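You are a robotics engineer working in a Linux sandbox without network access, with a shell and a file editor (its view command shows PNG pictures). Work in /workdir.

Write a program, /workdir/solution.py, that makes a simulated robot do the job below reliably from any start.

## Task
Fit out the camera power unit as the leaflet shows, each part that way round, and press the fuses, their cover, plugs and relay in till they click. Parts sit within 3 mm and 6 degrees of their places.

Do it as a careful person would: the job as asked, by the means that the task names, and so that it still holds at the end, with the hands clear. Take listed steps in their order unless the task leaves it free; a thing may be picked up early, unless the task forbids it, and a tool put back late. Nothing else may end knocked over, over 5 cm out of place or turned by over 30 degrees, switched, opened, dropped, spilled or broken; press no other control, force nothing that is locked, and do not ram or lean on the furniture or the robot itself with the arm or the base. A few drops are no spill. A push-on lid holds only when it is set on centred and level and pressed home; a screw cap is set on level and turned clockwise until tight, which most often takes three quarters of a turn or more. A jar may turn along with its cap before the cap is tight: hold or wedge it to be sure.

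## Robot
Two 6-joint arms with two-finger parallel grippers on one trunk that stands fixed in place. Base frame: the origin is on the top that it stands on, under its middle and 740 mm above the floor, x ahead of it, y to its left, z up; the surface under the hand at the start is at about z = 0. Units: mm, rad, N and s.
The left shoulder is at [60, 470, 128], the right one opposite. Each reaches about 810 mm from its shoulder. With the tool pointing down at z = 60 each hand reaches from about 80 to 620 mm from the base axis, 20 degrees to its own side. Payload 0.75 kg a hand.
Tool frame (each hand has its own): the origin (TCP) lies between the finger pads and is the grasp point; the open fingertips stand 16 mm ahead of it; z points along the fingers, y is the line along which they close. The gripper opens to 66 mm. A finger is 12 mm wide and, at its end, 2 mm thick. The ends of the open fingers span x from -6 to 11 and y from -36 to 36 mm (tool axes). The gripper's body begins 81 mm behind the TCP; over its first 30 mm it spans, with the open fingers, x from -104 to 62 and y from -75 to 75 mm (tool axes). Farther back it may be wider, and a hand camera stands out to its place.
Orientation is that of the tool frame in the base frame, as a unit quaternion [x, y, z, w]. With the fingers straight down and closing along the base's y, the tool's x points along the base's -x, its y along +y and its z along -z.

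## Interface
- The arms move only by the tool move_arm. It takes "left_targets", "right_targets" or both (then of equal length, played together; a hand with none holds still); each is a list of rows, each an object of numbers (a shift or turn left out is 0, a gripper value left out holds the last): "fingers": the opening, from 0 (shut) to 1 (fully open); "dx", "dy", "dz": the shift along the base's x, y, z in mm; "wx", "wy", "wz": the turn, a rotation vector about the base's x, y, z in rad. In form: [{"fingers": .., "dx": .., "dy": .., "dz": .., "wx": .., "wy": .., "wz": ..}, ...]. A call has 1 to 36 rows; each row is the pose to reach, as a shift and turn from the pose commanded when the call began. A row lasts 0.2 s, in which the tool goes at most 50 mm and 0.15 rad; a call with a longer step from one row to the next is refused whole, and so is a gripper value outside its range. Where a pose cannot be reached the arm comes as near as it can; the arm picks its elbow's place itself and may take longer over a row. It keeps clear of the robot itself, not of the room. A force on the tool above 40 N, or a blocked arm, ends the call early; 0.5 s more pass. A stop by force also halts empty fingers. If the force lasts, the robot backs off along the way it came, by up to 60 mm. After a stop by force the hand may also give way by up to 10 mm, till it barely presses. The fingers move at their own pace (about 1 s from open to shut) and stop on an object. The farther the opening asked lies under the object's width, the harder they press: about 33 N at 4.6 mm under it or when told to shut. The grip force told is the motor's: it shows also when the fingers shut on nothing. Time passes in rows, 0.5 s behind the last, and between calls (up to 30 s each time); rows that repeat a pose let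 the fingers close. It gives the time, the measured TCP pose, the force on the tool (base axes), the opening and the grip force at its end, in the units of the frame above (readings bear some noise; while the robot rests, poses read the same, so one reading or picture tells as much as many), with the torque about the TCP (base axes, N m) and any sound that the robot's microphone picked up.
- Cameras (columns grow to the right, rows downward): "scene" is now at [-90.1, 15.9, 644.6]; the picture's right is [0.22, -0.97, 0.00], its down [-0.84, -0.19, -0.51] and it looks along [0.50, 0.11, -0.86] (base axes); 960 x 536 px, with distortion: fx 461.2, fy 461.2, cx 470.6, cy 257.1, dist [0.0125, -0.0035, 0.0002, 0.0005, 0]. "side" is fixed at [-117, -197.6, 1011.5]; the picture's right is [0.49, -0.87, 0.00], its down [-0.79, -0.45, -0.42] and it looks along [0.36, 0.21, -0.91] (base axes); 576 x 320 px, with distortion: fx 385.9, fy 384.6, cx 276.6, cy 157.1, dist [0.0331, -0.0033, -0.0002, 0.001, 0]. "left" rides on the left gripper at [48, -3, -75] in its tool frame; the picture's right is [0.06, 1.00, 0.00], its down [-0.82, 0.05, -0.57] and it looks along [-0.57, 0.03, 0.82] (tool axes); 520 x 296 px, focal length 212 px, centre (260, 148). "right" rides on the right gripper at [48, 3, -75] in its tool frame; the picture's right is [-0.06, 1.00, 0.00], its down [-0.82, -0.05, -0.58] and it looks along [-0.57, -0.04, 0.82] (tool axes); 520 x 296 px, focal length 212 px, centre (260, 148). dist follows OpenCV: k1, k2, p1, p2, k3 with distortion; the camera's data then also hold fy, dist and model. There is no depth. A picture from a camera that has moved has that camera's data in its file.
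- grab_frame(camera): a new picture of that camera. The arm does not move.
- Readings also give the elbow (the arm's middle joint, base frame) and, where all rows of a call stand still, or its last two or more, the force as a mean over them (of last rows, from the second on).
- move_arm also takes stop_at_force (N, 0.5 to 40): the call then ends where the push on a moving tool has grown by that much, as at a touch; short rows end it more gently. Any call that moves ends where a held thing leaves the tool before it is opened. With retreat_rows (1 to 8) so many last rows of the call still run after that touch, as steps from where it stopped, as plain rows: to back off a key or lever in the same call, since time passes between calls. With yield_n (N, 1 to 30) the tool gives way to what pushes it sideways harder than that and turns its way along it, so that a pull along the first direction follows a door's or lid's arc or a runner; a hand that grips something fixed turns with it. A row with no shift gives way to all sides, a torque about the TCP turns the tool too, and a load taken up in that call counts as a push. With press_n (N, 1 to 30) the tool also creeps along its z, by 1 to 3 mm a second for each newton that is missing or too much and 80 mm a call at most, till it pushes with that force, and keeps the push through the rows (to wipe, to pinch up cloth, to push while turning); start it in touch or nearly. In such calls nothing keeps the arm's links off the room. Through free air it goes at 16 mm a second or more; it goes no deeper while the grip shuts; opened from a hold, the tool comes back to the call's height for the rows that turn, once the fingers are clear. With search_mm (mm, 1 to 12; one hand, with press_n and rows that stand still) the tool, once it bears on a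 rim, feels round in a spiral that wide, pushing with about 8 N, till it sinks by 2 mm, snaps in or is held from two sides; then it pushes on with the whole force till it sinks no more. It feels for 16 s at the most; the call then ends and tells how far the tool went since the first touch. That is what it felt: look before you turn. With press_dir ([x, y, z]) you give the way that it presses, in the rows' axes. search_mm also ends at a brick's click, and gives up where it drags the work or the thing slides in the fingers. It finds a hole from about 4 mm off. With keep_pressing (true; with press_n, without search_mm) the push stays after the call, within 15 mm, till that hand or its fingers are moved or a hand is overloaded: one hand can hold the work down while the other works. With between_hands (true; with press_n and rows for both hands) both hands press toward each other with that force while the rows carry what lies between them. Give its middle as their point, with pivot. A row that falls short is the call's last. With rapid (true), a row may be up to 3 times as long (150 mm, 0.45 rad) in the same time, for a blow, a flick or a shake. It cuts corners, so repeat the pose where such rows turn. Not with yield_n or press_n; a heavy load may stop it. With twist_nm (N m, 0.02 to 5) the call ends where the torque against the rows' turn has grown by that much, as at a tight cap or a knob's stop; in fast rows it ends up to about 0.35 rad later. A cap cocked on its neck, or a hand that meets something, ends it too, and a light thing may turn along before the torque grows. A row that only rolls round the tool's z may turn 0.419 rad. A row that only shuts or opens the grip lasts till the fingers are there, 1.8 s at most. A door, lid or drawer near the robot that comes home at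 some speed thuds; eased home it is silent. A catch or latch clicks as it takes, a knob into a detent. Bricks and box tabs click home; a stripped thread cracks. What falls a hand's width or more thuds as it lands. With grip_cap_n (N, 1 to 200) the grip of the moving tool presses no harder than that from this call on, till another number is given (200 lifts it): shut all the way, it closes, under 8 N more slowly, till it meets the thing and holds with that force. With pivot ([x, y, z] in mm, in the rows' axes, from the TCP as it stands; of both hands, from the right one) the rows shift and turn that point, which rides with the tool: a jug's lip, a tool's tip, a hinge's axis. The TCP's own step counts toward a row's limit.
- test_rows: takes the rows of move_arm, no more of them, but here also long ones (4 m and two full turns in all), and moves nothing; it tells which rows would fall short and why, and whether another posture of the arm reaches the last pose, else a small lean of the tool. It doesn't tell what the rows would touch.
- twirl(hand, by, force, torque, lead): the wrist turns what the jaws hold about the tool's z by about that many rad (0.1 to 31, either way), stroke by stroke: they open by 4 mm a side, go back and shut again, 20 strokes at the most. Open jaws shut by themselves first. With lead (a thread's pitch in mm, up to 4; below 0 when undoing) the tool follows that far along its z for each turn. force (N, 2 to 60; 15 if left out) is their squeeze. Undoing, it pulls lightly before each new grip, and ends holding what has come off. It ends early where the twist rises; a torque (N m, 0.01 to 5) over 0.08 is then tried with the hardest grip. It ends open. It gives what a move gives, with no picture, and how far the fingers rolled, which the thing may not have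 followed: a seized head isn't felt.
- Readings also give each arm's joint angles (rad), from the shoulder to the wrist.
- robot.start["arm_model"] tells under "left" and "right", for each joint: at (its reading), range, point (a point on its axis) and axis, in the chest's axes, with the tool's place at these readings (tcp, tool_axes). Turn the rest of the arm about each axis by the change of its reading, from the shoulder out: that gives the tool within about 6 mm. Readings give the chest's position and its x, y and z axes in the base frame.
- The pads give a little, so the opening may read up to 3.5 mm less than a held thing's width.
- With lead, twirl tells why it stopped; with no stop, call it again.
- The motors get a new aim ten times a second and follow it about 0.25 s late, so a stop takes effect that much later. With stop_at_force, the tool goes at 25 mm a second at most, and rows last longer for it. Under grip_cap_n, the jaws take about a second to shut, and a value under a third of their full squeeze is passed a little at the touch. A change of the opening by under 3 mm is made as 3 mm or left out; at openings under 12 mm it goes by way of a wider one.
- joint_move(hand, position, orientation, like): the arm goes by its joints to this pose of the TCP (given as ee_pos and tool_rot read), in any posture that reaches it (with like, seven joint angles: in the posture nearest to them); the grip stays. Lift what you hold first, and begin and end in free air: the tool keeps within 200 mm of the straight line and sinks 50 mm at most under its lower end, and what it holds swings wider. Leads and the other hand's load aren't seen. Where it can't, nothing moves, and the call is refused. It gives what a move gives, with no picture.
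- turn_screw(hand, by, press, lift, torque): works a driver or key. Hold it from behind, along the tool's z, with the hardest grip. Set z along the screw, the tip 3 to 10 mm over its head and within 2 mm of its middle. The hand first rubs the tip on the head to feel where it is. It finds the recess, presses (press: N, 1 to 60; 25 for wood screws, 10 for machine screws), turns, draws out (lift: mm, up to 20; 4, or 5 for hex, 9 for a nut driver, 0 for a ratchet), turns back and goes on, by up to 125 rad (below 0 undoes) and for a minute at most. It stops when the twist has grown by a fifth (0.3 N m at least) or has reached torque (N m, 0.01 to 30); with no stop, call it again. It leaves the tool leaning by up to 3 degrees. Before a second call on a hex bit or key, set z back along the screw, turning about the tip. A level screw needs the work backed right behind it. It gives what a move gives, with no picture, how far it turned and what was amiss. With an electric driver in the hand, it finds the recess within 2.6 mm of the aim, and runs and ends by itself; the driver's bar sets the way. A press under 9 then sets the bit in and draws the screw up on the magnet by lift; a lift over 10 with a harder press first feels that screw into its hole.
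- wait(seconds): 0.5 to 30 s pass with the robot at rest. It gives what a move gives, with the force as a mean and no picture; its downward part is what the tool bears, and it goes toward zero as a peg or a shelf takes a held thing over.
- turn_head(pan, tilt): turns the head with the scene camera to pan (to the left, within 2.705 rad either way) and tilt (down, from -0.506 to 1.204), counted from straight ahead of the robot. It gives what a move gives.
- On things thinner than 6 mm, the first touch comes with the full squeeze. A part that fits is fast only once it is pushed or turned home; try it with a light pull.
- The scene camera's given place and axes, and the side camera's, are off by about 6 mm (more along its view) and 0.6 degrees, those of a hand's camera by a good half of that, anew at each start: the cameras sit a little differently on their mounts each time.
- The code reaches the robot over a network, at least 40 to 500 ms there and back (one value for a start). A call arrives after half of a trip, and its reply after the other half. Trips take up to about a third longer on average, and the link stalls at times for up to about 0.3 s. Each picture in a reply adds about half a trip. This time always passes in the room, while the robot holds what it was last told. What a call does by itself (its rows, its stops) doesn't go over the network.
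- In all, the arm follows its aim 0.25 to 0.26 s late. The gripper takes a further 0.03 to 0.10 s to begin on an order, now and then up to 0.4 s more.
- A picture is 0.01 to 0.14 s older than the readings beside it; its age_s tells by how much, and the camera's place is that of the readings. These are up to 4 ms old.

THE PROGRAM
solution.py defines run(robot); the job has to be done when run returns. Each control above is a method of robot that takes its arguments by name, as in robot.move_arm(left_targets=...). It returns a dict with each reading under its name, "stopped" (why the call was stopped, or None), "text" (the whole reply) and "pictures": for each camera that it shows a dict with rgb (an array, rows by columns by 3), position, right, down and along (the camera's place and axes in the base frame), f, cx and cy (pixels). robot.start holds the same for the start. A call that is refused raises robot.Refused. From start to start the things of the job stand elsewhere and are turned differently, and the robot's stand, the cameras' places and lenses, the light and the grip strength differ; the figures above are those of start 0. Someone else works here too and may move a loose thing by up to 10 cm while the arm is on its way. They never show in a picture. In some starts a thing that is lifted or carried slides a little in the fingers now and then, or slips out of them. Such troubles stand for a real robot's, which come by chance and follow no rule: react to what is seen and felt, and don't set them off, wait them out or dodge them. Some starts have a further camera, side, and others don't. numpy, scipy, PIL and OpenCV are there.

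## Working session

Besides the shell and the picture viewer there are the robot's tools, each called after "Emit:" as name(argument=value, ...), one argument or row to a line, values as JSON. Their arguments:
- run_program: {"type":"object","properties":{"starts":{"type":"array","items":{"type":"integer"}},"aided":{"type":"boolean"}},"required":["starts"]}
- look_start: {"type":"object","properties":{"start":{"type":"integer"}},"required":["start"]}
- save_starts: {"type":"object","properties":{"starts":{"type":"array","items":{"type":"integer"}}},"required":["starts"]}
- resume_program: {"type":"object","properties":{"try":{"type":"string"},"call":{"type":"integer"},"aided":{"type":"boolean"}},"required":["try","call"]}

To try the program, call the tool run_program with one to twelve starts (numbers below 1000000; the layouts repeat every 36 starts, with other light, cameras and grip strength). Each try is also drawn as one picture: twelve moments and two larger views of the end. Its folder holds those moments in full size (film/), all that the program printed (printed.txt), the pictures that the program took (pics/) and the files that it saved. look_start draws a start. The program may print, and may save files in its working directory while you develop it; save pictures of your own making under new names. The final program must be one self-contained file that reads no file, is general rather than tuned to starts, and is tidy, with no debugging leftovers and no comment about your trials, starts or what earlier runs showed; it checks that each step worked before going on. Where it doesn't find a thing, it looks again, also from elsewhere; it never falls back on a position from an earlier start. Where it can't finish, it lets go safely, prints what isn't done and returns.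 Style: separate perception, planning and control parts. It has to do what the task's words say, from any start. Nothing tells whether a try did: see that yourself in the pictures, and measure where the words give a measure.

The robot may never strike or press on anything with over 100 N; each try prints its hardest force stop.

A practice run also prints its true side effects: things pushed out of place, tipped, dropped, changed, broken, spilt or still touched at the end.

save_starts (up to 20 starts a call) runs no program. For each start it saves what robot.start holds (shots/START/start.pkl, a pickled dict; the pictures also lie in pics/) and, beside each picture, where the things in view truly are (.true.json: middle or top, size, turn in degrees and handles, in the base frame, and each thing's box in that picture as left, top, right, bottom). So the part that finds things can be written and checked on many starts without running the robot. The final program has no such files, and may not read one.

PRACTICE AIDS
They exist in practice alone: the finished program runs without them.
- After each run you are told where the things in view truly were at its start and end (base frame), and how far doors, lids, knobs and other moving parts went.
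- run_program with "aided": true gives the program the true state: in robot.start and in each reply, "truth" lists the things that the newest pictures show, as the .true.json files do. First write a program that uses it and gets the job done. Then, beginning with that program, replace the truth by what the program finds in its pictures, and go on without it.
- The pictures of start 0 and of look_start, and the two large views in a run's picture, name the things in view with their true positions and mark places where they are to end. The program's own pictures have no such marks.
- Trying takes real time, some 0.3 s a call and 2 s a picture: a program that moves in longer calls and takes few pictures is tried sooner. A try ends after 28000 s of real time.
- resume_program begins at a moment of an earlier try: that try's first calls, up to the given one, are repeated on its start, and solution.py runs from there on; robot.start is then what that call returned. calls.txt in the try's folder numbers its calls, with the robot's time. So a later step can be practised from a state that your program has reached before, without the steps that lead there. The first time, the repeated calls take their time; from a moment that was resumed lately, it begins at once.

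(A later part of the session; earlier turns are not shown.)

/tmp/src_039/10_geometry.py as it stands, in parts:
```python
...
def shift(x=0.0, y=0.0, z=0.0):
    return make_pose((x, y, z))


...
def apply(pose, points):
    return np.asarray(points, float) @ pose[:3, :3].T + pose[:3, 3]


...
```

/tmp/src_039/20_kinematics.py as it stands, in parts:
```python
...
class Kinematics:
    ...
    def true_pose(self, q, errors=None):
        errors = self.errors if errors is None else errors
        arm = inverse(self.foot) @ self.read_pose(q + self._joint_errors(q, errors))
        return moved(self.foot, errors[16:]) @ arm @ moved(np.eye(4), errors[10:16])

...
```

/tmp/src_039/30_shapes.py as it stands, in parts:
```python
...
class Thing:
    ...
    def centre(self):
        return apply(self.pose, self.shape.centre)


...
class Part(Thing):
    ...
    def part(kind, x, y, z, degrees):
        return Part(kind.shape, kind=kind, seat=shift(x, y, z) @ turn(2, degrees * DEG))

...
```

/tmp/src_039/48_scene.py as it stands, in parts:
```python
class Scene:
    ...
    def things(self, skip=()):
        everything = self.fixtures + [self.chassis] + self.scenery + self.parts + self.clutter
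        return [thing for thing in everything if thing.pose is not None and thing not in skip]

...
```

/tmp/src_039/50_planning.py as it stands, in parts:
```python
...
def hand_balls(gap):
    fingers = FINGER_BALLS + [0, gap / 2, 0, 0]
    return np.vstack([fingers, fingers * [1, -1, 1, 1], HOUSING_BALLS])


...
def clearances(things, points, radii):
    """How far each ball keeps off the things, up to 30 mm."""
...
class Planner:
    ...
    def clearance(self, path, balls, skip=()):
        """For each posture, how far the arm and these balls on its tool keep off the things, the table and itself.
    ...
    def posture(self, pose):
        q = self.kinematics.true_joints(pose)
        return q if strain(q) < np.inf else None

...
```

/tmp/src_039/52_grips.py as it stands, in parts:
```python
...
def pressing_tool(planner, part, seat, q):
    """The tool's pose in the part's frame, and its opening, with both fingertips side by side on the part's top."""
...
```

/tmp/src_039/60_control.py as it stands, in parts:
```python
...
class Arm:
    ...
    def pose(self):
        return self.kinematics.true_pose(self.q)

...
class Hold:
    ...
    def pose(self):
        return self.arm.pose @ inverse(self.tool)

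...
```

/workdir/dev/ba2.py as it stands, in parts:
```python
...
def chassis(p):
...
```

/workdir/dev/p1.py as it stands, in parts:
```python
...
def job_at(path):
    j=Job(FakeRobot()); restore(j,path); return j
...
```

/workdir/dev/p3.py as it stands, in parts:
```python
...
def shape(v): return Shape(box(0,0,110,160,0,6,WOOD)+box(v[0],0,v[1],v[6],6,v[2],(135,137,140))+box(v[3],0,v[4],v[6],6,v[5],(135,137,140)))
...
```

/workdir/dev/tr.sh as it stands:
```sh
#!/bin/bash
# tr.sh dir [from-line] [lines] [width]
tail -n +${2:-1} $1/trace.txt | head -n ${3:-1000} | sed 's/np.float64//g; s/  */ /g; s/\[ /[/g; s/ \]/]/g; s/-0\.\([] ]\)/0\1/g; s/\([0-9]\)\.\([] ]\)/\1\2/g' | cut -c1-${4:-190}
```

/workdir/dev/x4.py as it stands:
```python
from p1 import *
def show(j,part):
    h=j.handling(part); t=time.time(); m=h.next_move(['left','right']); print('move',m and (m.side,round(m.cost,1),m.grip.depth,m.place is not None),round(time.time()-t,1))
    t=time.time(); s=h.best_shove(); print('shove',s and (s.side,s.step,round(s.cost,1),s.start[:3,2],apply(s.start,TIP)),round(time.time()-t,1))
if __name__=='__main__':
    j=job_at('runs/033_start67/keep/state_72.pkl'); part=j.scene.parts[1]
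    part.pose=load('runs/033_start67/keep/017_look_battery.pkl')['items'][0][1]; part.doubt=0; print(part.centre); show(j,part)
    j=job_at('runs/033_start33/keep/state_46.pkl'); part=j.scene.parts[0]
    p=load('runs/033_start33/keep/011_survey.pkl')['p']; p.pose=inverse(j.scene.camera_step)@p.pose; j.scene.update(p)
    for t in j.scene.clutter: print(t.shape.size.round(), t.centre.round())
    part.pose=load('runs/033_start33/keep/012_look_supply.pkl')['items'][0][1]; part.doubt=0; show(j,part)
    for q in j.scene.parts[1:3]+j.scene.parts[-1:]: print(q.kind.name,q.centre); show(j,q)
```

```bash
cd /workdir; cat src/52_grips.py src/48_scene.py
```

```text
@dataclass(eq=False)
class Grip:
    """A way to hold a part: the tool's pose in the part's frame, and the width between the pads.

    A steeply leaning grip lets the hand turn the part by a right angle; `up` is the part's axis that can then point up.
    """
    pose: np.ndarray
    width: float
    depth: float
    cost: float
    up: tuple


def turns_to_stand(kind, up):
    """How often a part that lies this way up must be turned to stand upright."""
    if up[2]:
        return 0 if up[2] > 0 else 2
    return 1 if kind.shape.size[1 if up[0] else 0] < WIDEST else 2


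def leaning_tool(tilt, forward, level):
    """The tool over the origin, leaning about y, with the lower corner of its fingertips at this level."""
    tool = turn(1, tilt * DEG) @ DOWN
    corners = apply(tool, TIP_CORNERS)
    lowest = corners[corners[:, 2].argmin()]
    return shift(forward - (lowest[0] if tilt < -40 else corners[:, 0].mean()), 0, level - lowest[2]) @ tool


def grips_on(kind, up):
    """The ways to hold a part that lies this way up, the cheapest first."""
    low, high = kind.shape.low[0], kind.shape.high[0]
    centre = (low + high) / 2 if kind.small else kind.shape.centre
    grips = []
    for across in (axis for axis in range(3) if not up[axis] and kind.shape.size[axis] < WIDEST):
        width = kind.shape.size[across]
        for closing in (np.eye(3)[across], -np.eye(3)[across]):
            along = np.cross(closing, up)
            length, height = abs(along) @ (high - low), np.abs(up) @ (high - low)
            frame = make_pose(np.where(closing, kind.shape.centre, centre), np.c_[along, closing, up])
            full = min(kind.grip_depth, height - 0.3)
            for share, cost in ((1.0, 0.0), (0.65, 2.0)):
                depth, cost = share * full, cost + (0.0 if across == 1 else 1.0 if across == 0 else 2.0 + 20 / height)
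                for tilt, aside in product((0, -15, 15, -30, 30, 40), (0, -45, 45) if length > 120 else (0,)):
                    tool = leaning_tool(tilt, aside - 0.5 * depth * np.tan(tilt * DEG), height / 2 - depth)
                    grips.append(Grip(frame @ tool, width, depth, cost + abs(tilt) / 25 + abs(aside) / 10, up))
                depth, inset = (depth, 0.2 * full) if kind.small else (share * min(height / 2 + 8, 45), min(length / 2, 45))
                for tilt in (-50, -44) if turns_to_stand(kind, -along) < turns_to_stand(kind, up) else ():
                    tool = leaning_tool(tilt, inset - length / 2, height / 2 - depth)
                    grips.append(Grip(frame @ tool, width, depth, cost + 0.1 * (tilt + 50), tuple(-along)))
    return sorted(grips, key=lambda grip: grip.cost)


def opening_for(planner, part, pose, grip):
    """The widest useful opening with which the hand comes down over the part unhindered, and its clearance."""
    tool, away = pose @ grip.pose, pose[:3, :3] @ upward(pose)
    best = (-np.inf, 0.0)
    for slack in (7.0, 4.0, 2.5):
        gap = min(grip.width + 2 * slack, FULL_GAP)
        room = planner.room_at([tool, shift(*(grip.depth + 8) * away) @ tool], gap, [part])
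        best = max(best, (min(room, 1.5), gap))
        if room > 1.5 or room < -6:
            break
    return best[::-1]


def seats_of(part, chassis):
    return [chassis @ part.seat @ turn(2, 2 * np.pi * way / part.kind.ways_round) for way in range(part.kind.ways_round)]


def best_seat(planner, part, chassis, held, width):
    """Which way round a part held like this goes into its seat best, and the cost of that.

    A thin part is rocked where the arm gives way across it under the push.
    """
    options = []
    for way, seat in enumerate(seats_of(part, chassis)):
        tool = seat @ held
        poses = [shift(z=height) @ tool for height in (part.kind.entry, part.kind.rim + 20)]
        room = planner.room_at(poses, min(width + 8, FULL_GAP), [part])
        if room > -0.5:
            q = planner.posture(poses[0])
            slopes = planner.kinematics.push_slopes(q, TIP)
            give = abs(seat[:3, 0] @ slopes @ (slopes[2] / STIFFNESS)) / 1000
            options.append((strain(q) + max(0, 1 - room / 2) + 7 * give * part.kind.thin, way))
    return min(options, default=(np.inf, None))[::-1]


def free_spots(things, part, chassis):
    """Places on the table with room round them; the roomy ones near the chassis and between the arms come first."""
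    spots = np.mgrid[120:441:20, -220:421:20, 5:6].reshape(3, -1).T.astype(float)
    room = clearances(things, spots, np.full(len(spots), np.linalg.norm(part.shape.size) / 2 + 18))
    costs = np.linalg.norm(spots - (chassis[:3, 3] + [-60, -90, 0]), axis=1) - 6 * room
    return spots[room > 0][np.argsort(costs[room > 0])] * [1, 1, 0]


def places_at(spot, shape, up):
    flat = laid(shape, up)
    return [shift(*spot) @ turn(2, yaw * DEG) @ flat for yaw in range(0, 360, 30)]


def spare_place(planner, part, origin, held, width):
    """Where to lay a held part down again, the same side up as at its origin."""
    for spot in free_spots(planner.scene.things([part]), part, planner.scene.chassis.pose):
        places = places_at(spot, part.shape, upward(origin))
        for place in sorted(places, key=lambda place: strain(planner.posture(place @ held)))[:3]:
            if planner.room_at([shift(z=4) @ place @ held], min(width + 12, FULL_GAP), [part]) > 3:
                return place
    return origin


@dataclass
class Move:
    """One handling of a part: into its seat, or, where it has a place, onto the table."""
    side: str
    grip: Grip
    gap: float
    cost: float
    place: np.ndarray = None


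SHOVE_START = 4.0


@dataclass
class Shove:
    """A push along the table with the shut fingers, from a pose of the tool by a step."""
    side: str
    start: np.ndarray
    step: np.ndarray
    cost: float


class Handling:
    """Plans the next move of one part. The left hand fits; either hand may first lay the part down where that is easy."""

    def __init__(self, planners, part, chassis):
        self.planners, self.part, self.chassis = planners, part, chassis
        self.known_prospects = {}

    def pick(self, side, pose, grip):
        """The move that begins with this grip on the part at this pose, or None."""
        planner = self.planners[side]
        q = planner.posture(pose @ grip.pose)
        gap, room = (0.0, -np.inf) if q is None else opening_for(planner, self.part, pose, grip)
        if room < -2.5:
            return None
        failures = sum(np.linalg.norm(step_between(tool, pose @ grip.pose) * [1, 1, 1, 60, 60, 60]) < 12
                       for tool in self.part.failed_picks)
        return Move(side, grip, gap, grip.cost + strain(q) + 2 * (1.5 - room) + max(0, 14 + grip.width - gap) / 8 + 3 * failures)

    def picks(self, side, step=(0, 0, 0)):
        """The hand's possible moves on the part, where it lies or this step away."""
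        pose = shift(*step) @ self.part.pose
        return filter(None, (self.pick(side, pose, grip) for grip in grips_on(self.part.kind, upward(pose))))

    def fits(self, grip, up):
        """Whether a grip leads into the seat; a large part must be seen standing first."""
        return grip.up[2] > 0 and (self.part.kind.small or up[2] > 0)

    def prospects(self, up):
        """The left hand's grips on the part when it lies this way up, each with the cost of what must follow."""
        def afterwards(grip):
            if self.fits(grip, up):
                way, cost = best_seat(self.planners["left"], self.part, self.chassis, grip.pose, grip.width)
                if way is not None:
                    return cost
            return 8 + 6 * turns_to_stand(self.part.kind, grip.up) + 6 * (grip.up == up)

        if up not in self.known_prospects:
            prospects = [(afterwards(grip), grip) for grip in grips_on(self.part.kind, up)]
            self.known_prospects[up] = sorted(prospects, key=lambda prospect: prospect[0] + prospect[1].cost)
        return self.known_prospects[up]

    def onward(self, pose, most=np.inf, dearest_sequel=np.inf):
        """The left hand's cheapest move from a pose, with all that must follow counted in; None if it costs over `most`."""
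        best = None
        for afterwards, grip in self.prospects(upward(pose)):
            if afterwards + grip.cost >= most:
                break
            move = self.pick("left", pose, grip) if afterwards < dearest_sequel else None
            if move is not None and move.cost + afterwards < most:
                best, move.cost = move, move.cost + afterwards
                most = move.cost
        return best

    def fitting_move(self):
        return self.onward(self.part.pose, dearest_sequel=8)

    def staging_move(self, sides, most):
        """A move that lays the part down elsewhere or another way up, and costs less than `most` with all that follows."""
        part, options, best = self.part, [], None
        for move in (move for side in sides for move in self.picks(side) if move.grip.cost < 8):
            for up in {upward(part.pose), move.grip.up} - ({(0, 0, 1)} if part.kind.thin else set()):
                afterwards, grip = self.prospects(up)[0]
                cost = move.cost + (part.kind.small and up != upward(part.pose))
                options.append((cost + afterwards + grip.cost, cost, move, up))
        options = sorted(options, key=lambda option: option[0])[:8]
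        for rank, spot in enumerate(free_spots(self.planners["left"].scene.things([part]), part, self.chassis)):
            for least, cost, move, up in options:
                planner = self.planners[move.side]
                for place in places_at(spot, part.shape, up) if least < most else ():
                    here = cost + strain(planner.posture(place @ move.grip.pose)) + 0.01 * rank
                    onward = self.onward(place, most - here) if here < most else None
                    if onward is not None and opening_for(planner, part, place, move.grip)[1] >= 1.5:
                        best = Move(move.side, move.grip, move.gap, here + onward.cost, place)
                        most = best.cost
            if not options or most - options[0][0] < 1.0 + 0.05 * rank:
                break
        return best

    def next_move(self, sides):
        """The part's next handling by one of these hands: straight into its seat if that is easy, else by way of the table."""
        direct = self.fitting_move() if "left" in sides else None
        if direct is not None and direct.cost < 2.5:
            return direct
        return self.staging_move(sides, np.inf if direct is None else direct.cost - 1.2) or direct

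    def shoves(self, yaw, length):
        """The ways to push the part so far in this direction, low enough not to tip it, and best with a finger's broad side."""
        part, frame = self.part, shift(*self.part.centre[:2]) @ turn(2, yaw)
        corners = apply(inverse(frame) @ part.pose, part.shape.corners)
        (back, _, bottom), (long, _, high) = corners.min(0), np.ptp(corners, axis=0)
        level, step = max(0, bottom) + min(0.45 * high, 0.25 * long), frame[:3, 0] * (length + SHOVE_START)
        for (side, planner), tilt, roll in product(self.planners.items(), (-25, -40, 0), range(4)):
            tool = turn(1, tilt * DEG) @ DOWN @ turn(2, roll * np.pi / 2) @ shift(*-TIP)
            tips = apply(tool, TIP_CORNERS)
            start = frame @ shift(back - SHOVE_START - 2 - tips[:, 0].max(), 0, level - tips[:, 2].min()) @ tool
            way = [shift(*step * share) @ start for share in np.linspace(0, 1, length // 10 + 2)]
            room = planner.room_at([shift(z=high) @ start, start], 0.0)
            room = min(room, planner.room_at(way, 0.0, [part])) if room > -1 else room
            if room > -1:
                yield Shove(side, start, step, strain(planner.posture(start)) + max(0, 2 - room) + 1.5 * (roll % 2 == 0))

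    def best_shove(self):
        """The push that most easily brings a part that can't be taken to where it can; None if there is none."""
        part, options, best = self.part, [], None
        things, body = self.planners["left"].scene.things([part]), load_balls(part.shape, inverse(shift(z=2) @ part.pose))
        own = heading(max(part.pose[:2, :3].T, key=np.linalg.norm))
        yaws = [(own + turns * 30 * DEG, turns % 3 > 0) for turns in range(12)]
        for yaw, askew in yaws + [(heading(self.chassis[:3, 0]) + turns * np.pi / 2, True) for turns in range(4)]:
            way = turn(2, yaw)[:3, 0]
            rooms = np.array([clearances(things, body[:, :3] + way * gone, body[:, 3]) for gone in range(0, 131, 2)])
            for length in (15, 30, 50, 75, 100, 130):
                if np.all(rooms[:length // 2 + 1] > np.minimum(rooms[0], 0.5) - 1.5):
                    moves = (move for side in self.planners for move in islice(self.picks(side, way * length), 6))
                    onward = min((move.cost for move in moves), default=12.0)
                    options.append((onward + length / 40 + askew, yaw, length))
                    if onward < 2:
                        break
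        for cost, yaw, length in sorted(options):
            for shove in self.shoves(yaw, length) if best is None or cost < best.cost else ():
                shove.cost += cost
                best = shove if best is None or shove.cost < best.cost else best
        return best


def pressing_tool(planner, part, seat, q):
    """The tool's pose in the part's frame, and its opening, with both fingertips side by side on the part's top."""
    lengthwise = turn(2, 0.0 if part.shape.size[1] >= part.shape.size[0] else np.pi / 2)
    gap = min(0.45 * part.shape.size[:2].max(), 50.0)

    def cost(tool):
        joints = planner.posture(seat @ tool)
        if joints is None:
            return np.inf
        return strain(joints) + 0.2 * abs(joints - q).max() + max(0, 3 - planner.room_at([seat @ tool], gap, [part]))

    tools = [shift(z=part.shape.size[2]) @ lengthwise @ turn(2, yaw) @ DOWN @ shift(*-TIP) for yaw in (0, np.pi)]
    return min(tools, key=cost), gap


class Scene:
    """What is known of the table."""

    def __init__(self):
        self.parts, self.chassis, self.fixtures = parts_in_order(), Thing(CHASSIS), fixtures()
        self.cover = next(part for part in self.parts if part.kind.name == "fuse cover")
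        self.scenery, self.clutter, self.missed = [], [], []
        self.camera_step, self.anchored = np.eye(4), False
        self.picture = self.last_overview = self.wall = None

    def things(self, skip=()):
        everything = self.fixtures + [self.chassis] + self.scenery + self.parts + self.clutter
        return [thing for thing in everything if thing.pose is not None and thing not in skip]

    def seated(self):
        return [part for part in self.parts if part.seated]

    def within_reach(self):
        """The seated parts, but for the fuses once their cover is on."""
        return [part for part in self.seated() if not (self.cover.seated and part.kind.thin)]

    def stand(self):
        return [thing for thing in self.scenery if thing.shape is STAND]

    def backdrop(self, part):
        """The things that a part may lie on or against, and whose looks are known."""
        others = [other for other in self.parts if other is not part and other.pose is not None]
        return [self.chassis] + self.stand() + [other for other in others if other.seated or not other.tumbled]

    def place_chassis(self, pose):
        for part in self.seated():
            part.pose = pose @ inverse(self.chassis.pose) @ part.pose
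        self.chassis.pose = pose

    def anchor(self, chassis):
        """Sets the head's camera right by the chassis' true pose, and reads its last picture again."""
        self.camera_step, self.anchored = camera_step(self.picture, self.chassis.pose, chassis), True
        self.chassis.pose = chassis
        self.update(self.picture)

    def overview(self, picture):
        """The picture spread over the table, without the robot's post and feet but with vivid things in front of them."""
        chroma = np.linalg.norm(picture.colours[..., 1:], axis=2)
        vivid = cv2.dilate((chroma > 25 + 0.4 * picture.colours[..., 0]).astype("u1"), np.ones((5, 5))) > 0
        hidden = picture.hidden | (picture.mask_of(self.fixtures) & ~vivid)
        return Overview(Picture(picture.colours, picture.focal, picture.centre, picture.pose, hidden))

    def open_cells(self, overview, skip=()):
        """The cells where a loose part may show."""
        known = [thing for thing in self.things(skip) if thing not in self.fixtures + self.clutter + self.stand()]
        return ~overview.covered(known, 1) & (GROUND[..., 1] > -430) & (GROUND[..., 0] < 640)

    def update(self, picture):
        """Takes in a picture from the head."""
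        picture.pose = self.camera_step @ picture.pose
        self.picture = picture
        self.last_overview = overview = self.overview(picture)
        keep("survey", picture)  #dev
        self._follow_chassis(overview)
        self.wall = find_wall(overview, 8.0 if self.anchored else 25.0)
        self.scenery = find_boards(overview) + find_leaflet(picture) + [self.wall]
        loose = [part for part in self.parts if not part.seated]
        found = find_parts(overview, loose, self.open_cells(overview, loose), self.missed, 0.3)
        for part in loose:
            part.pose, part.doubt = found.get(part), 2.0
        for part in loose:
            if part.last_seen is None:
                part.table_before = overview.tone
            elif part.tumbled:
                self._follow_fall(part)
        self.note_clutter()

    def _follow_fall(self, part):
        """Takes a part that got away to lie where something new shows near its last known place, or else right there."""
        def way_to(place):
            return np.linalg.norm((place - part.last_seen)[:2])

        places = find_arrivals(self.last_overview, part.table_before, part.shape, self.backdrop(part))
        places = [place for place in sorted(places, key=way_to) if way_to(place) < 170
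                  and all(np.linalg.norm(place - other.centre) > 9 for other in self.seated())]
        if part.pose is None:
            places.append(ground_under(part.last_seen, self.backdrop(part)) + [0, 0, part.shape.size.min() / 2])
        place = next((place for place in places if not misses_at(self.missed, part.kind, place)), None)
        trace("  arrivals", *places, "last seen", part.last_seen)  #dev
        if place is not None:
            for other in self.parts:
                if not other.seated and other.pose is not None and np.linalg.norm((other.centre - place)[:2]) < 12:
                    other.pose = part.pose if other.kind is part.kind else None
            part.pose = shift(*(place - part.shape.centre))

    def note_clutter(self):
        self.clutter = find_clutter(self.last_overview, self.things(self.clutter), self.wall)

    def seek(self, part, picture):
        """Looks for a part in a picture from the hand."""
        overview = self.overview(picture)
        allowed = self.open_cells(overview, [self.chassis])
        part.pose = find_parts(overview, [part], allowed, self.missed, 0.5 if part.kind.small else 0.42).get(part)

    def _follow_chassis(self, overview):
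        if self.chassis.pose is not None:
            fit = fit_edges([overview.picture.without(self.seated())], CHASSIS, self.chassis.pose, LEVEL, (3, 2, 2))
            trace("  chassis from the head", fit.share, fit.count, step_between(self.chassis.pose, fit.pose) * D)  #dev
            if fit.share > 0.6:
                return self.place_chassis(fit.pose)
        found = find_chassis(overview)
        if found is not None:
            self.place_chassis(found)

    def sight_chassis(self, picture):
        """Measures the chassis in a picture from the hand; False if it doesn't show where it was thought to be."""
        picture = picture.without([part for part in self.parts if part.pose is not None])
        fit = fit_edges([picture], CHASSIS, self.chassis.pose, belief(4, 0.01), (6, 4, 3, 2, 2))
        if fit.share < 0.6:
            start = slide_edges(picture, CHASSIS, self.chassis.pose, 30)
            fit = fit_edges([picture], CHASSIS, start, belief(6, 0.03), (8, 6, 4, 3, 2, 2))
        trace("    chassis", fit.share, fit.count, step_between(self.chassis.pose, fit.pose) * D)  #dev
        if fit.share >= 0.6:
            self.place_chassis(fit.pose)
        return fit.share >= 0.6

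    def sight_neighbours(self, pictures, part):
        """Measures the stand and the chassis anew where the part lies close to them."""
        others = [other for other in self.parts if other.pose is not None]
        for thing in self.stand() + [self.chassis]:
            if thing.shape.distances(apply(inverse(thing.pose), [part.centre]))[0] < part.shape.size.max() / 2 + 30:
                fit = fit_edges([picture.without(others) for picture in pictures], thing.shape, thing.pose, belief(3, 0.01),
                                (7, 5, 3, 2, 2))
                trace("    neighbour", fit.share, fit.count, step_between(thing.pose, fit.pose) * D)  #dev
                if fit.share > 0.6 and thing is self.chassis:
                    self.place_chassis(fit.pose)
                elif fit.share > 0.6:
                    thing.pose, thing.doubt = fit.pose, 0.0
```

```bash
cd /workdir; cat dev/p1.py; cat dev/lib.py | head -60; cat dev/x5.py
```

```text
from lib import *
exec(open('/workdir/dev/devtools.py').read().split('def _pack')[1].join(['def _pack','']).split('def resumed')[0])
class FakeRobot:
    Refused=RuntimeError
    def __init__(s,n=0): s.start=pickle.load(open('/workdir/shots/%d/start.pkl'%n,'rb'))
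def job_at(path):
    j=Job(FakeRobot()); restore(j,path); return j
if __name__=='__main__':
    print(sorted(glob.glob('runs/023_start5/keep/state*')))
    j=job_at('runs/023_start5/keep/state_123.pkl' if len(sys.argv)<2 else sys.argv[1]); part=j.scene.parts[2]
    d=load(sorted(glob.glob('runs/023_start5/keep/*look_purple*'))[3]); part.pose=d['items'][0][1]
    st=j.scene.stand()[0]; print('stand',st.pose[:3,3],heading(st.pose[:3,0])*57,st.doubt,'part in stand',(inverse(st.pose)@part.pose).round(2))
    for t in j.scene.things([part]): 
        dd=t.shape.distances(apply(inverse(t.pose),[part.centre]))[0]
        if dd<40: print('near',t.shape.size,t.centre,t.doubt,dd)
    for side in ('left','right'):
        pl=j.cell.planners[side]
        for g in grips_on(part.kind,part.pose):
            if pl.posture(part.pose@g.pose) is not None: 
                r=opening_for(pl,part,part.pose,g)
                if r[1]>-4.5: print(side,g.width,round(g.depth,1),round(g.cost,2),g.fitting,np.round(r,1))
    cv2.imwrite('view/a.png',zoomed(d['p'],part.centre,110,[(STAND,st.pose),(part.shape,part.pose)],300))
import glob,pickle,sys,os,time,json
sys.path.insert(0,'/workdir/dev'); sys.path.insert(0,'/workdir')
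from mont import mont
import numpy as np; VERBOSE=[True]; D=np.array([1,1,1,57,57,57])
def trace(*a):
    if VERBOSE[0]: print(*a)
def keep(*a,**k): pass
for _f in sorted(glob.glob('/workdir/src/[1-8]*.py')): exec(compile(open(_f).read(),_f,'exec'))
np.set_printoptions(precision=2,suppress=True,linewidth=200)
def rgb(p): return np.clip(p.colours@np.linalg.inv(OPPONENT).T,0,255).astype('u1')[:,:,::-1]
def draw(p,items,s=2,mask=False,im=None):
    im=cv2.resize(rgb(p) if im is None else im,None,fx=s,fy=s,interpolation=cv2.INTER_CUBIC)
    if mask:
        c=cv2.findContours(cv2.resize(p.hidden.astype('u1'),None,fx=s,fy=s),cv2.RETR_LIST,cv2.CHAIN_APPROX_SIMPLE)[0]; cv2.drawContours(im,c,-1,(0,255,255),1)
    for sh,T in items:
        e=edges_as_seen(p,sh,T); uv=p.project(apply(T,e.points))[0]
        for a,b in zip(uv-e.tangents*.6,uv+e.tangents*.6): cv2.line(im,tuple(np.int32(((a+.5)*s-.5)*16)),tuple(np.int32(((b+.5)*s-.5)*16)),(255,0,255),1,cv2.LINE_AA,4)
    return im
def trace_text(r): pass
def shapes():
    d={p.kind.name:p.shape for p in parts_in_order()}; d.update(chassis=CHASSIS,stand=STAND); return d
def load(f):
    d=pickle.load(open(f,'rb')); c=d['colours'].astype('f4')
    d['p']=Picture(c,d['focal'],d['centre'],d['pose'],np.unpackbits(d['hidden'])[:c.shape[0]*c.shape[1]].reshape(c.shape[:2])>0); return d
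def zoomed(p,point,span,items=(),half=150,gain=1.0):
    px,depth=p.project(point); z=2*half/(span*p.focal/depth)
    v=Picture(p.colours,p.focal,p.centre,p.pose).crop(px,half,z); v.colours=v.colours*gain; a=rgb(v).copy()
    for sh,T in items:
        e=edges_as_seen(p,sh,T)
        for u in v.project(apply(T,e.points))[0]: cv2.circle(a,tuple(np.int32(np.clip(u,-99,999)*16)),14,(255,0,255),-1,cv2.LINE_AA,4)
    return a[::-1,::-1].copy()
def rectify(p,T,xr,yr,h,s=6,axes=(0,1,2),step=10):
    X,Y=np.meshgrid(np.arange(xr[0],xr[1],1/s),np.arange(yr[1],yr[0],-1/s)); P=np.zeros(X.shape+(3,)); P[...,axes[0]]=X; P[...,axes[1]]=Y; P[...,axes[2]]=h
    a=rgb(Picture(p.sample(p.project(apply(T,P))[0]),1,0,None)).copy()
    if step:
        for x in range(int(np.ceil(xr[0]/step))*step,int(xr[1]),step): cv2.line(a,(int((x-xr[0])*s),0),(int((x-xr[0])*s),8),(255,0,255),1); cv2.putText(a,str(x),(int((x-xr[0])*s)-8,a.shape[0]-3),0,.35,(255,0,255))
        for y in range(int(np.ceil(yr[0]/step))*step,int(yr[1]),step): cv2.line(a,(0,int((yr[1]-y)*s)),(8,int((yr[1]-y)*s)),(255,0,255),1); cv2.putText(a,str(y),(10,int((yr[1]-y)*s)+4),0,.35,(255,0,255))
    return a
from x4 import *
j=job_at('runs/034_start83/keep/state_222.pkl'); part=j.scene.parts[3]
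for f in ('050','065','086'):
    part.pose=load(glob.glob('runs/034_start83/keep/%s_*'%f)[0])['items'][0][1]; part.doubt=0; print(part.centre); show(j,part)
```

```bash
cd /workdir; cat > dev/y1.py <<'E'
from p1 import *
def why(j,q,balls,skip=()):
    pl=j.cell.planners['left']; out=[]
    hand=apply(pl.kinematics.true_pose(q),balls[:,:3])
    for t in j.scene.things(skip):
        c=clearances([t],hand,balls[:,3]).min()
        if c<10: out.append((getattr(getattr(t,'kind',None),'name',None) or ('clutter' if t in j.scene.clutter else 'other'),t.centre.round(),t.shape.size.round(),round(c,1)))
    return out
if __name__=='__main__':
    j=job_at('runs/039_start118/keep/state_659.pkl'); part=j.scene.cover; pl=j.cell.planners['left']
    print(part.pose.round(1),part.seated)
    seat=j.scene.chassis.pose@part.seat
    tool,gap=pressing_tool(pl,part,seat,j.left.q); goal=shift(z=26)@seat@tool; q=pl.posture(goal)
    print(q,why(j,q,hand_balls(66)))
    j=job_at('runs/039_start118/keep/state_817.pkl'); pl=j.cell.planners['left']
    print(j.left.pose.round(1),j.left.gap, why(j,j.left.q,hand_balls(66)), why(j,j.left.q,hand_balls(j.left.gap)), pl.clearance([j.left.q],hand_balls(66)),pl.bumps,j.cell.parked)
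    for t in j.scene.clutter: print(t.centre.round(),t.shape.size.round())
E
OMP_NUM_THREADS=1 python3 dev/y1.py; cat src/46_survey.py | sed -n '/^def find_clutter/,/^def [a-z_]*(.*$/p'
```

```text
[[ -0.   -1.   -0.  301.9]
 [  1.   -0.   -0.  140.3]
 [  0.   -0.    1.   80.9]
 [  0.    0.    0.    1. ]] True
[ 0.94  0.26  1.73 -0.01  1.17  0.92] [('fuse cover', array([302., 140.,  95.]), array([133.,  34.,  28.]), np.float64(-13.5))]
[[ -1.   -0.    0.  314.4]
 [ -0.    1.   -0.  168.5]
 [ -0.   -0.   -1.  282.4]
 [  0.    0.    0.    1. ]] 65.9 [] [] [28.] [] {'right'}
[ 730. -391.  135.] [379. 500. 270.]
[ 286. -591.   28.] [ 94. 100.  55.]
[-62. 229.  28.] [ 18. 380.  55.]
[ 431. -601.   28.] [92. 80. 55.]
[836. 469. 135.] [187. 180. 270.]
[ -63. -111.   28.] [ 16. 100.  55.]
[400. -71.  28.] [42. 60. 55.]
def find_clutter(overview, known, wall):
    """All else on the table, in strips: what reaches to the far rim stands tall and leans away, the rest lies low."""
    arms = (GROUND[..., 0] < 170) & (abs(GROUND[..., 1]) > 470)
    unknown = overview.seen & ~overview.covered(known, 5) & ~arms & (GROUND[..., 1] < wall.pose[1, 3] - 25)
    other = grown(grown(unknown & ~overview.bare, -7), 7)
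    vivid = unknown & (np.linalg.norm(overview.tone[..., 1:], axis=2) > 0.35) & ~grown(other, 6)
    things = [Thing(Shape(box(*GROUND[patch].mean(0)[:2], 22, 22, 0, 10, BLACK)), np.eye(4), 2.0) for patch in patches(vivid, 80)]
    for patch in patches(grown(grown(other, 14), -14), 900):
        boxes, tall = [], patch[-5].any()
        for column in range(0, patch.shape[1], 10):
            near, far = (pick(GROUND[patch[:, column:column + 10].any(1), 0, 0], default=None) for pick in (min, max))
            if near is not None:
                y = GROUND[0, column, 1] + 4.5 * CELL
                boxes += box((near + far) / 2, y, far - near + CELL, 10 * CELL, 0, 90 if tall else 55, BLACK)
                boxes += box(near + 120, y, 120, 10 * CELL, 90, 270, BLACK) * bool(tall)
        things.append(Thing(Shape(boxes, 50), np.eye(4), 4.0))
    return things


def ground_under(point, things):
```

```bash
cd /workdir; dev/tr.sh runs/039_start121 1 4000 170 | awk '$2>=845 && $2<=1125' | grep -v 'spotted\|chassis\|held\|push' | head -120
```

```text
2215 845 197 DROP plug [-90 48.2 52.5]
2215 845 197 TROUBLE test drop
2217 847 197 lost [220.5 147.5 53.8] False
2228 853 198 arrivals [226.9 131.3 17.6] last seen [220.5 147.5 53.8]
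2228 853 198 CHECKPOINT 853 fit plug
2231 855 199 arrivals [226.8 132.3 17.6] last seen [220.5 147.5 53.8]
2256 862 199 fallen plug score 0.62 tint 0.98 [224.8 132.2 17.7] [0 1 0] was [226.8 132.3 17.6]
2257 862 202 neighbour 0.91 513 [0.1 -0.1 -0.5 -0.3 0.2 -0.1]
2258 862 202 pick plug left cost 3.79 gap 26.0 depth 10.5 width 12.0 [0.4 -0.7 -0.6] 
2267 865 202 above 0.69 [0.1 0 -0.2 -0.3 -0.5 0.2] ev 0.52
2270 868 203 down -0.7 [-0.9 0.3 -0.6 0.2 0 -0.5] [-0.3 -3.2 9.8]
2273 869 203 shut 0.0 [0.2 1.3 -0.8 -0.2 -0.2 0.2]
2278 871 203 TROUBLE the fingers did not shut on it as they should
2289 876 204 arrivals [264 155.6 17.3] [248.6 183.8 37] [248.3 20.4 17.2] [338.7 158.7 19] [304.9 31.5 18.6] [336.1 39.3 21.4] [342.5 36.5 57.5] last seen [224.8 132.2 17
2289 876 204 CHECKPOINT 876 fit plug
2293 878 205 arrivals [264.6 153.3 17.3] [248.6 183.8 37] [248.3 20.4 17.2] [338.7 158.7 19] [305.7 30.7 17.4] [336 39.3 21.3] [350.4 35.5 62.5] last seen [224.8 132.2 17
2317 884 205 fallen plug score -0.17 tint 0.94 [242.9 155.8 20.5] [0.8 0.6 0] was [264.6 153.3 17.3]
2317 884 208 TROUBLE it is not where it seemed to be
2332 888 209 arrivals [264.6 153.3 17.3] [248.6 183.8 37] [248.4 19.5 17.2] [338.7 158.7 19] [305.8 29 17.4] [336 39.3 21.4] [350.4 35.5 62.5] last seen [224.8 132.2 17.7
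2332 888 209 CHECKPOINT 888 fit plug
2336 890 210 arrivals [264 155.6 17.3] [248.6 183.8 37] [338.7 158.7 19] [305.9 29.9 17.4] [336.1 39.3 21.4] [342.7 34.7 57.5] last seen [224.8 132.2 17.7]
2357 897 210 fallen plug score 0.03 tint 0.88 [246 189.7 24.9] [0 0 1] was [248.6 183.8 37]
2357 897 213 TROUBLE it is not where it seemed to be
2367 900 214 arrivals [264.6 153.3 17.3] [248.5 183.8 37] [248.3 20.4 17.2] [338.7 158.7 19] [305.7 30.6 18.6] [336 39.3 21.4] [350.5 35.5 62.5] last seen [224.8 132.2 17
2367 900 214 CHECKPOINT 900 fit plug
2374 902 215 arrivals [264.6 153.3 17.3] [248.6 183.8 37] [338.7 158.7 19] [305.9 29.1 17.4] [336 39.3 21.3] [346.2 35.1 62.3] last seen [224.8 132.2 17.7]
2392 908 215 fallen plug score -0.59 tint 0.06 [359.3 154.8 28.4] [0.3 -0.2 0.9] was [338.7 158.7 19]
2392 908 218 TROUBLE it is not where it seemed to be
2403 911 219 arrivals [264.6 153.3 17.3] [248.6 183.8 37] [338.7 158.7 19] [305.8 29.9 17.4] [336.1 39.3 21.4] [346.2 35.1 62.3] last seen [224.8 132.2 17.7]
2403 911 219 CHECKPOINT 911 fit plug
2410 913 220 arrivals [264.6 153.3 17.3] [248.6 183.8 37] [248.9 20.4 17.2] [338.7 158.7 19] [305.8 29.9 17.4] [336.1 39.3 21.4] [346.1 35.1 62.3] last seen [224.8 132.2 
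2435 920 220 fallen plug score 0.03 tint 0.63 [234.3 20.4 12.4] [0.9 0.4 0.1] was [248.9 20.4 17.2]
2435 920 223 TROUBLE it is not where it seemed to be
2447 924 224 arrivals [264.6 153.3 17.3] [248.5 184.6 37] [248.3 20.4 17.2] [338.7 158.7 19] [305.8 29.9 17.4] [336 39.3 21.4] [346.1 36 62.3] last seen [224.8 132.2 17.7
2447 924 224 CHECKPOINT 924 fit plug
2453 926 225 arrivals [264.6 153.3 17.3] [248.5 184.6 37] [248.3 20.4 17.2] [338.7 158.7 19] [305.8 29.9 17.4] [336 39.3 21.4] [341.8 34.7 59.9] last seen [224.8 132.2 17
2477 933 225 fallen plug score -0.15 tint 0.69 [299.5 46.5 14.9] [-0.3 0.6 -0.7] was [305.8 29.9 17.4]
2477 933 228 TROUBLE it is not where it seemed to be
2486 936 229 arrivals [264.6 153.3 17.3] [248.5 184.6 37] [338.7 158.7 19] [305.7 30.7 17.4] [336.1 39.3 21.4] [350.4 36.3 62.5] last seen [224.8 132.2 17.7]
2487 936 229 CHECKPOINT 936 fit plug
2492 938 230 arrivals [264 155.6 17.3] [248.6 183.8 37] [338.7 158.7 19] [305.8 29.9 17.4] [336 39.3 21.4] [341.8 34.7 59.9] last seen [224.8 132.2 17.7]
2512 944 230 fallen plug score -0.3 tint 0.7 [316.7 31.7 12.2] [0.1 0.6 -0.8] was [336 39.3 21.4]
2512 944 233 TROUBLE it is not where it seemed to be
2520 947 234 arrivals [248.5 184.6 37] [248.2 20.4 17.2] [338.7 158.7 19] [305.8 29.9 17.4] [336.1 39.3 21.4] [350.4 35.6 62.5] last seen [224.8 132.2 17.7]
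2520 947 234 CHECKPOINT 947 fit plug
2526 949 235 arrivals [248.5 184.6 37] [248.3 20.4 17.2] [338.7 158.7 19] [305.6 30.7 17.5] [336 39.3 21.4] [342.5 36.5 57.5] last seen [224.8 132.2 17.7]
2548 956 235 fallen plug score 1.44 tint 0.91 [379.6 -61.4 7.5] [-1 0 -0.1] was [380.3 -60.4 6]
2548 956 238 neighbour 0.86 150 [1.2 -1.5 -1.8 0.2 -0.2 0.2]
2548 956 238 neighbour 0.84 138 [0.7 -0.9 -1.3 0 -0.1 0.3]
2549 956 238 pick plug right cost 1.35 gap 23.5 depth 10.5 width 15.5 [-0.1 0 -1] staged
2563 959 238 above 0.89 [-0.2 -0.7 -0.1 0.4 -0.1 0.3] ev 0.52
2568 962 239 down -0.7 [-0.8 -2.1 -3.3 0 0 -0.1] [10.9 11.5 8.4]
2570 963 239 shut 14.3 [-0.9 -2 -3.3 -0.1 -0.1 -0.2]
2610 979 241 fallen plug score 1.49 tint 0.95 [139 0.8 6.5] [-1 0 0] was [140 0 6]
2610 979 244 pick plug left cost 0.41 gap 29.5 depth 10.5 width 15.5 [-0.6 -0.4 -0.7] 
2616 981 244 above 0.96 [-0.1 0.2 0 -0.5 0.6 -0.4] ev 0.76
2619 984 245 down -0.7 [-0.6 -0.3 -2.5 0.1 0.1 0.2] [-4.2 5.9 3.2]
2620 985 245 shut 14.3 [-1.1 0.5 -2.4 0.2 0.4 -0.1]
2633 989 246 CHECKPOINT 989 insert plug
2633 990 247 off seat [1.5 -1.9 17.9 0.7 -0.5 0.3] [0 -2.8 7.1] TRUE [1 -2 17.9] y90 t1
2636 992 248 off seat [1 -1.5 18.1 -0.7 -0.2 -0.3] [-0.1 -12.7 -5.4] TRUE [1 -2 17.9] y90 t2
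2643 996 248 lined up 0.5 [0.3 -0.7 8.6 -0.3 -0.2 0.1]
2650 999 248 lowered 0.5 [-0.4 -0.2 1.5 0 -0.1 0] [-0.7 -3.4 8.3]
2657 1002 248 TEXT heard: snap
2658 1003 249 off seat [-0.1 0.2 0.4 0.1 0 -0.8] [1.1 -12.4 19] TRUE [0 0 -0.1] y89 t1
2670 1008 249 inspect plug [-0.8 0.3 1.4 1.2 1.2 -0.6] ev [56 55 45 45] TRUE [0 0 -0.1] y89 t0
2688 1018 250 inspect plug [-1 0 -0.3 1 1 0] ev [65 65 63 61] TRUE [0 0 -0.1] y89 t0
2688 1018 251 CHECKPOINT 1018 fit plug
2714 1026 252 located plug score 1.31 lead 0.48 tint 0.97 0.97 58 [440.4 6.6 5.7] [-1 0 0.1] was [440.7 7.9 6]
2714 1026 254 neighbour 0.88 95 [0 0.3 0.5 0.4 0.3 -0.1]
2714 1026 254 pick plug left cost 7.98 gap 23.5 depth 6.83 width 15.5 [0.1 -0.3 -1] staged
2721 1028 254 above 1.0 [0.6 0.4 0.1 0.1 -0.1 -0.4] ev 0.68
2724 1031 255 down -0.7 [1 -0.8 1.2 -0.5 -0.3 0.2] [4 -4.6 6]
2725 1032 255 shut 14.3 [0.7 -0.9 0.8 -0.4 -0.2 0.3]
2764 1046 257 located plug score 1.33 lead 0.47 tint 1.0 0.93 51 [140.5 -0.1 7] [-1 0 0] was [140 0 6]
2764 1046 259 pick plug left cost 0.25 gap 29.5 depth 10.5 width 15.5 [-0.7 0 -0.7] 
2768 1048 259 above 0.74 [-0.1 0.2 0 -0.1 -0.7 -0.1] ev 0.54
2771 1051 260 down -0.7 [-0.5 0 0.1 0 0.2 0] [-9.9 17.4 2.1]
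2773 1052 260 shut 14.3 [0 0.2 -0.3 0.1 0 -0.1]
2790 1056 261 CHECKPOINT 1056 insert plug
2791 1057 262 off seat [1.9 0.6 22.2 0.7 0 0.1] [1.1 -2.3 6.4] TRUE [-17 2 -7.1] y-10 t90
2795 1059 263 off seat [1.1 0.3 14.2 0 0.1 0.1] [0.7 -3 6] TRUE [1 1 12.9] y90 t1
2797 1060 263 lined up 3 [0 -0.3 11 0 0.1 0.1]
2806 1063 263 lowered 0.5 [-0.1 -0.7 2.3 0.1 -0.1 -0.2] [-2.7 -1.4 8.9]
2812 1065 263 TEXT heard: snap
2813 1066 264 off seat [0 -0.1 1 0.2 -0.7 -0.9] [-0.8 -9.3 16.5] TRUE [0 0 -0.1] y89 t1
2824 1071 264 inspect plug [-0.6 0.2 2.2 0.9 0.8 -1] ev [59 59 59 58] TRUE [0 0 -0.1] y89 t0
2838 1081 265 inspect plug [-0.6 0.1 2 1 0.2 -0.8] ev [54 54 52 52] TRUE [0 0 -0.1] y89 t0
2838 1081 266 CHECKPOINT 1081 fit plug
2876 1096 270 located plug score 0.25 lead 0.07 tint 0.7 0.33 21 [241.4 153.5 16] [0 -0.1 1] was [225.3 149.6 6]
2884 1098 270 located plug score 0.95 lead 0.75 tint 0.8 0.72 76 [245.1 156.2 25.2] [0.1 -0.1 1] was [225.3 149.6 6]
2884 1098 273 neighbour 0.93 326 [-0.1 -0.1 -0.3 0 0.1 0]
2885 1098 273 pick plug left cost 0.0 gap 29.5 depth 10.5 width 15.5 [-0.1 0.1 -1] 
2889 1100 273 above 0.75 [0.2 -0.5 -0.2 -0.6 0.2 -0.5] ev 0.56
2891 1103 274 down -0.7 [0.4 -0.1 0.1 0 0.2 -0.1] [0.9 -2.9 6]
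2893 1104 274 shut 14.7 [0.2 -0.3 -0.7 -0.1 -0.1 -0.1]
2896 1105 274 TEXT heard: pop
2911 1108 275 CHECKPOINT 1108 insert plug
2912 1109 276 off seat [1.3 -0.4 21.3 0.1 -0.2 0] [2.1 -2.3 7] TRUE [1 0 20.9] y-88 t3
2914 1111 277 off seat [-0.3 -0.4 13.8 -0.3 0.4 0.1] [1 -2.9 6.2] TRUE [0 0 12.9] y-88 t3
2917 1113 277 lined up 2 [0.4 0.1 9.1 0.1 0.1 -0.1]
2921 1115 277 lowered 3.0 [1 -1.2 7.8 -0.4 -0.3 -0.1] [1.9 -6.4 18]
2929 1116 277 felt in [247.6 88 40.8] [-1.6 2.8 -0.2]
2931 1117 277 settled [247.6 88 40.8] [-3.4 3.7 -6]
2932 1118 278 off seat [0.5 0 1 -0.9 0.9 -0.2] [-3.4 3.7 -6] TRUE [0 0 -0.1] y-89 t1
2940 1123 278 inspect plug [0 0.2 1.1 0.1 -0.2 0.4] ev [46 47 47 40] TRUE [0 0 -0.1] y-89 t0
```

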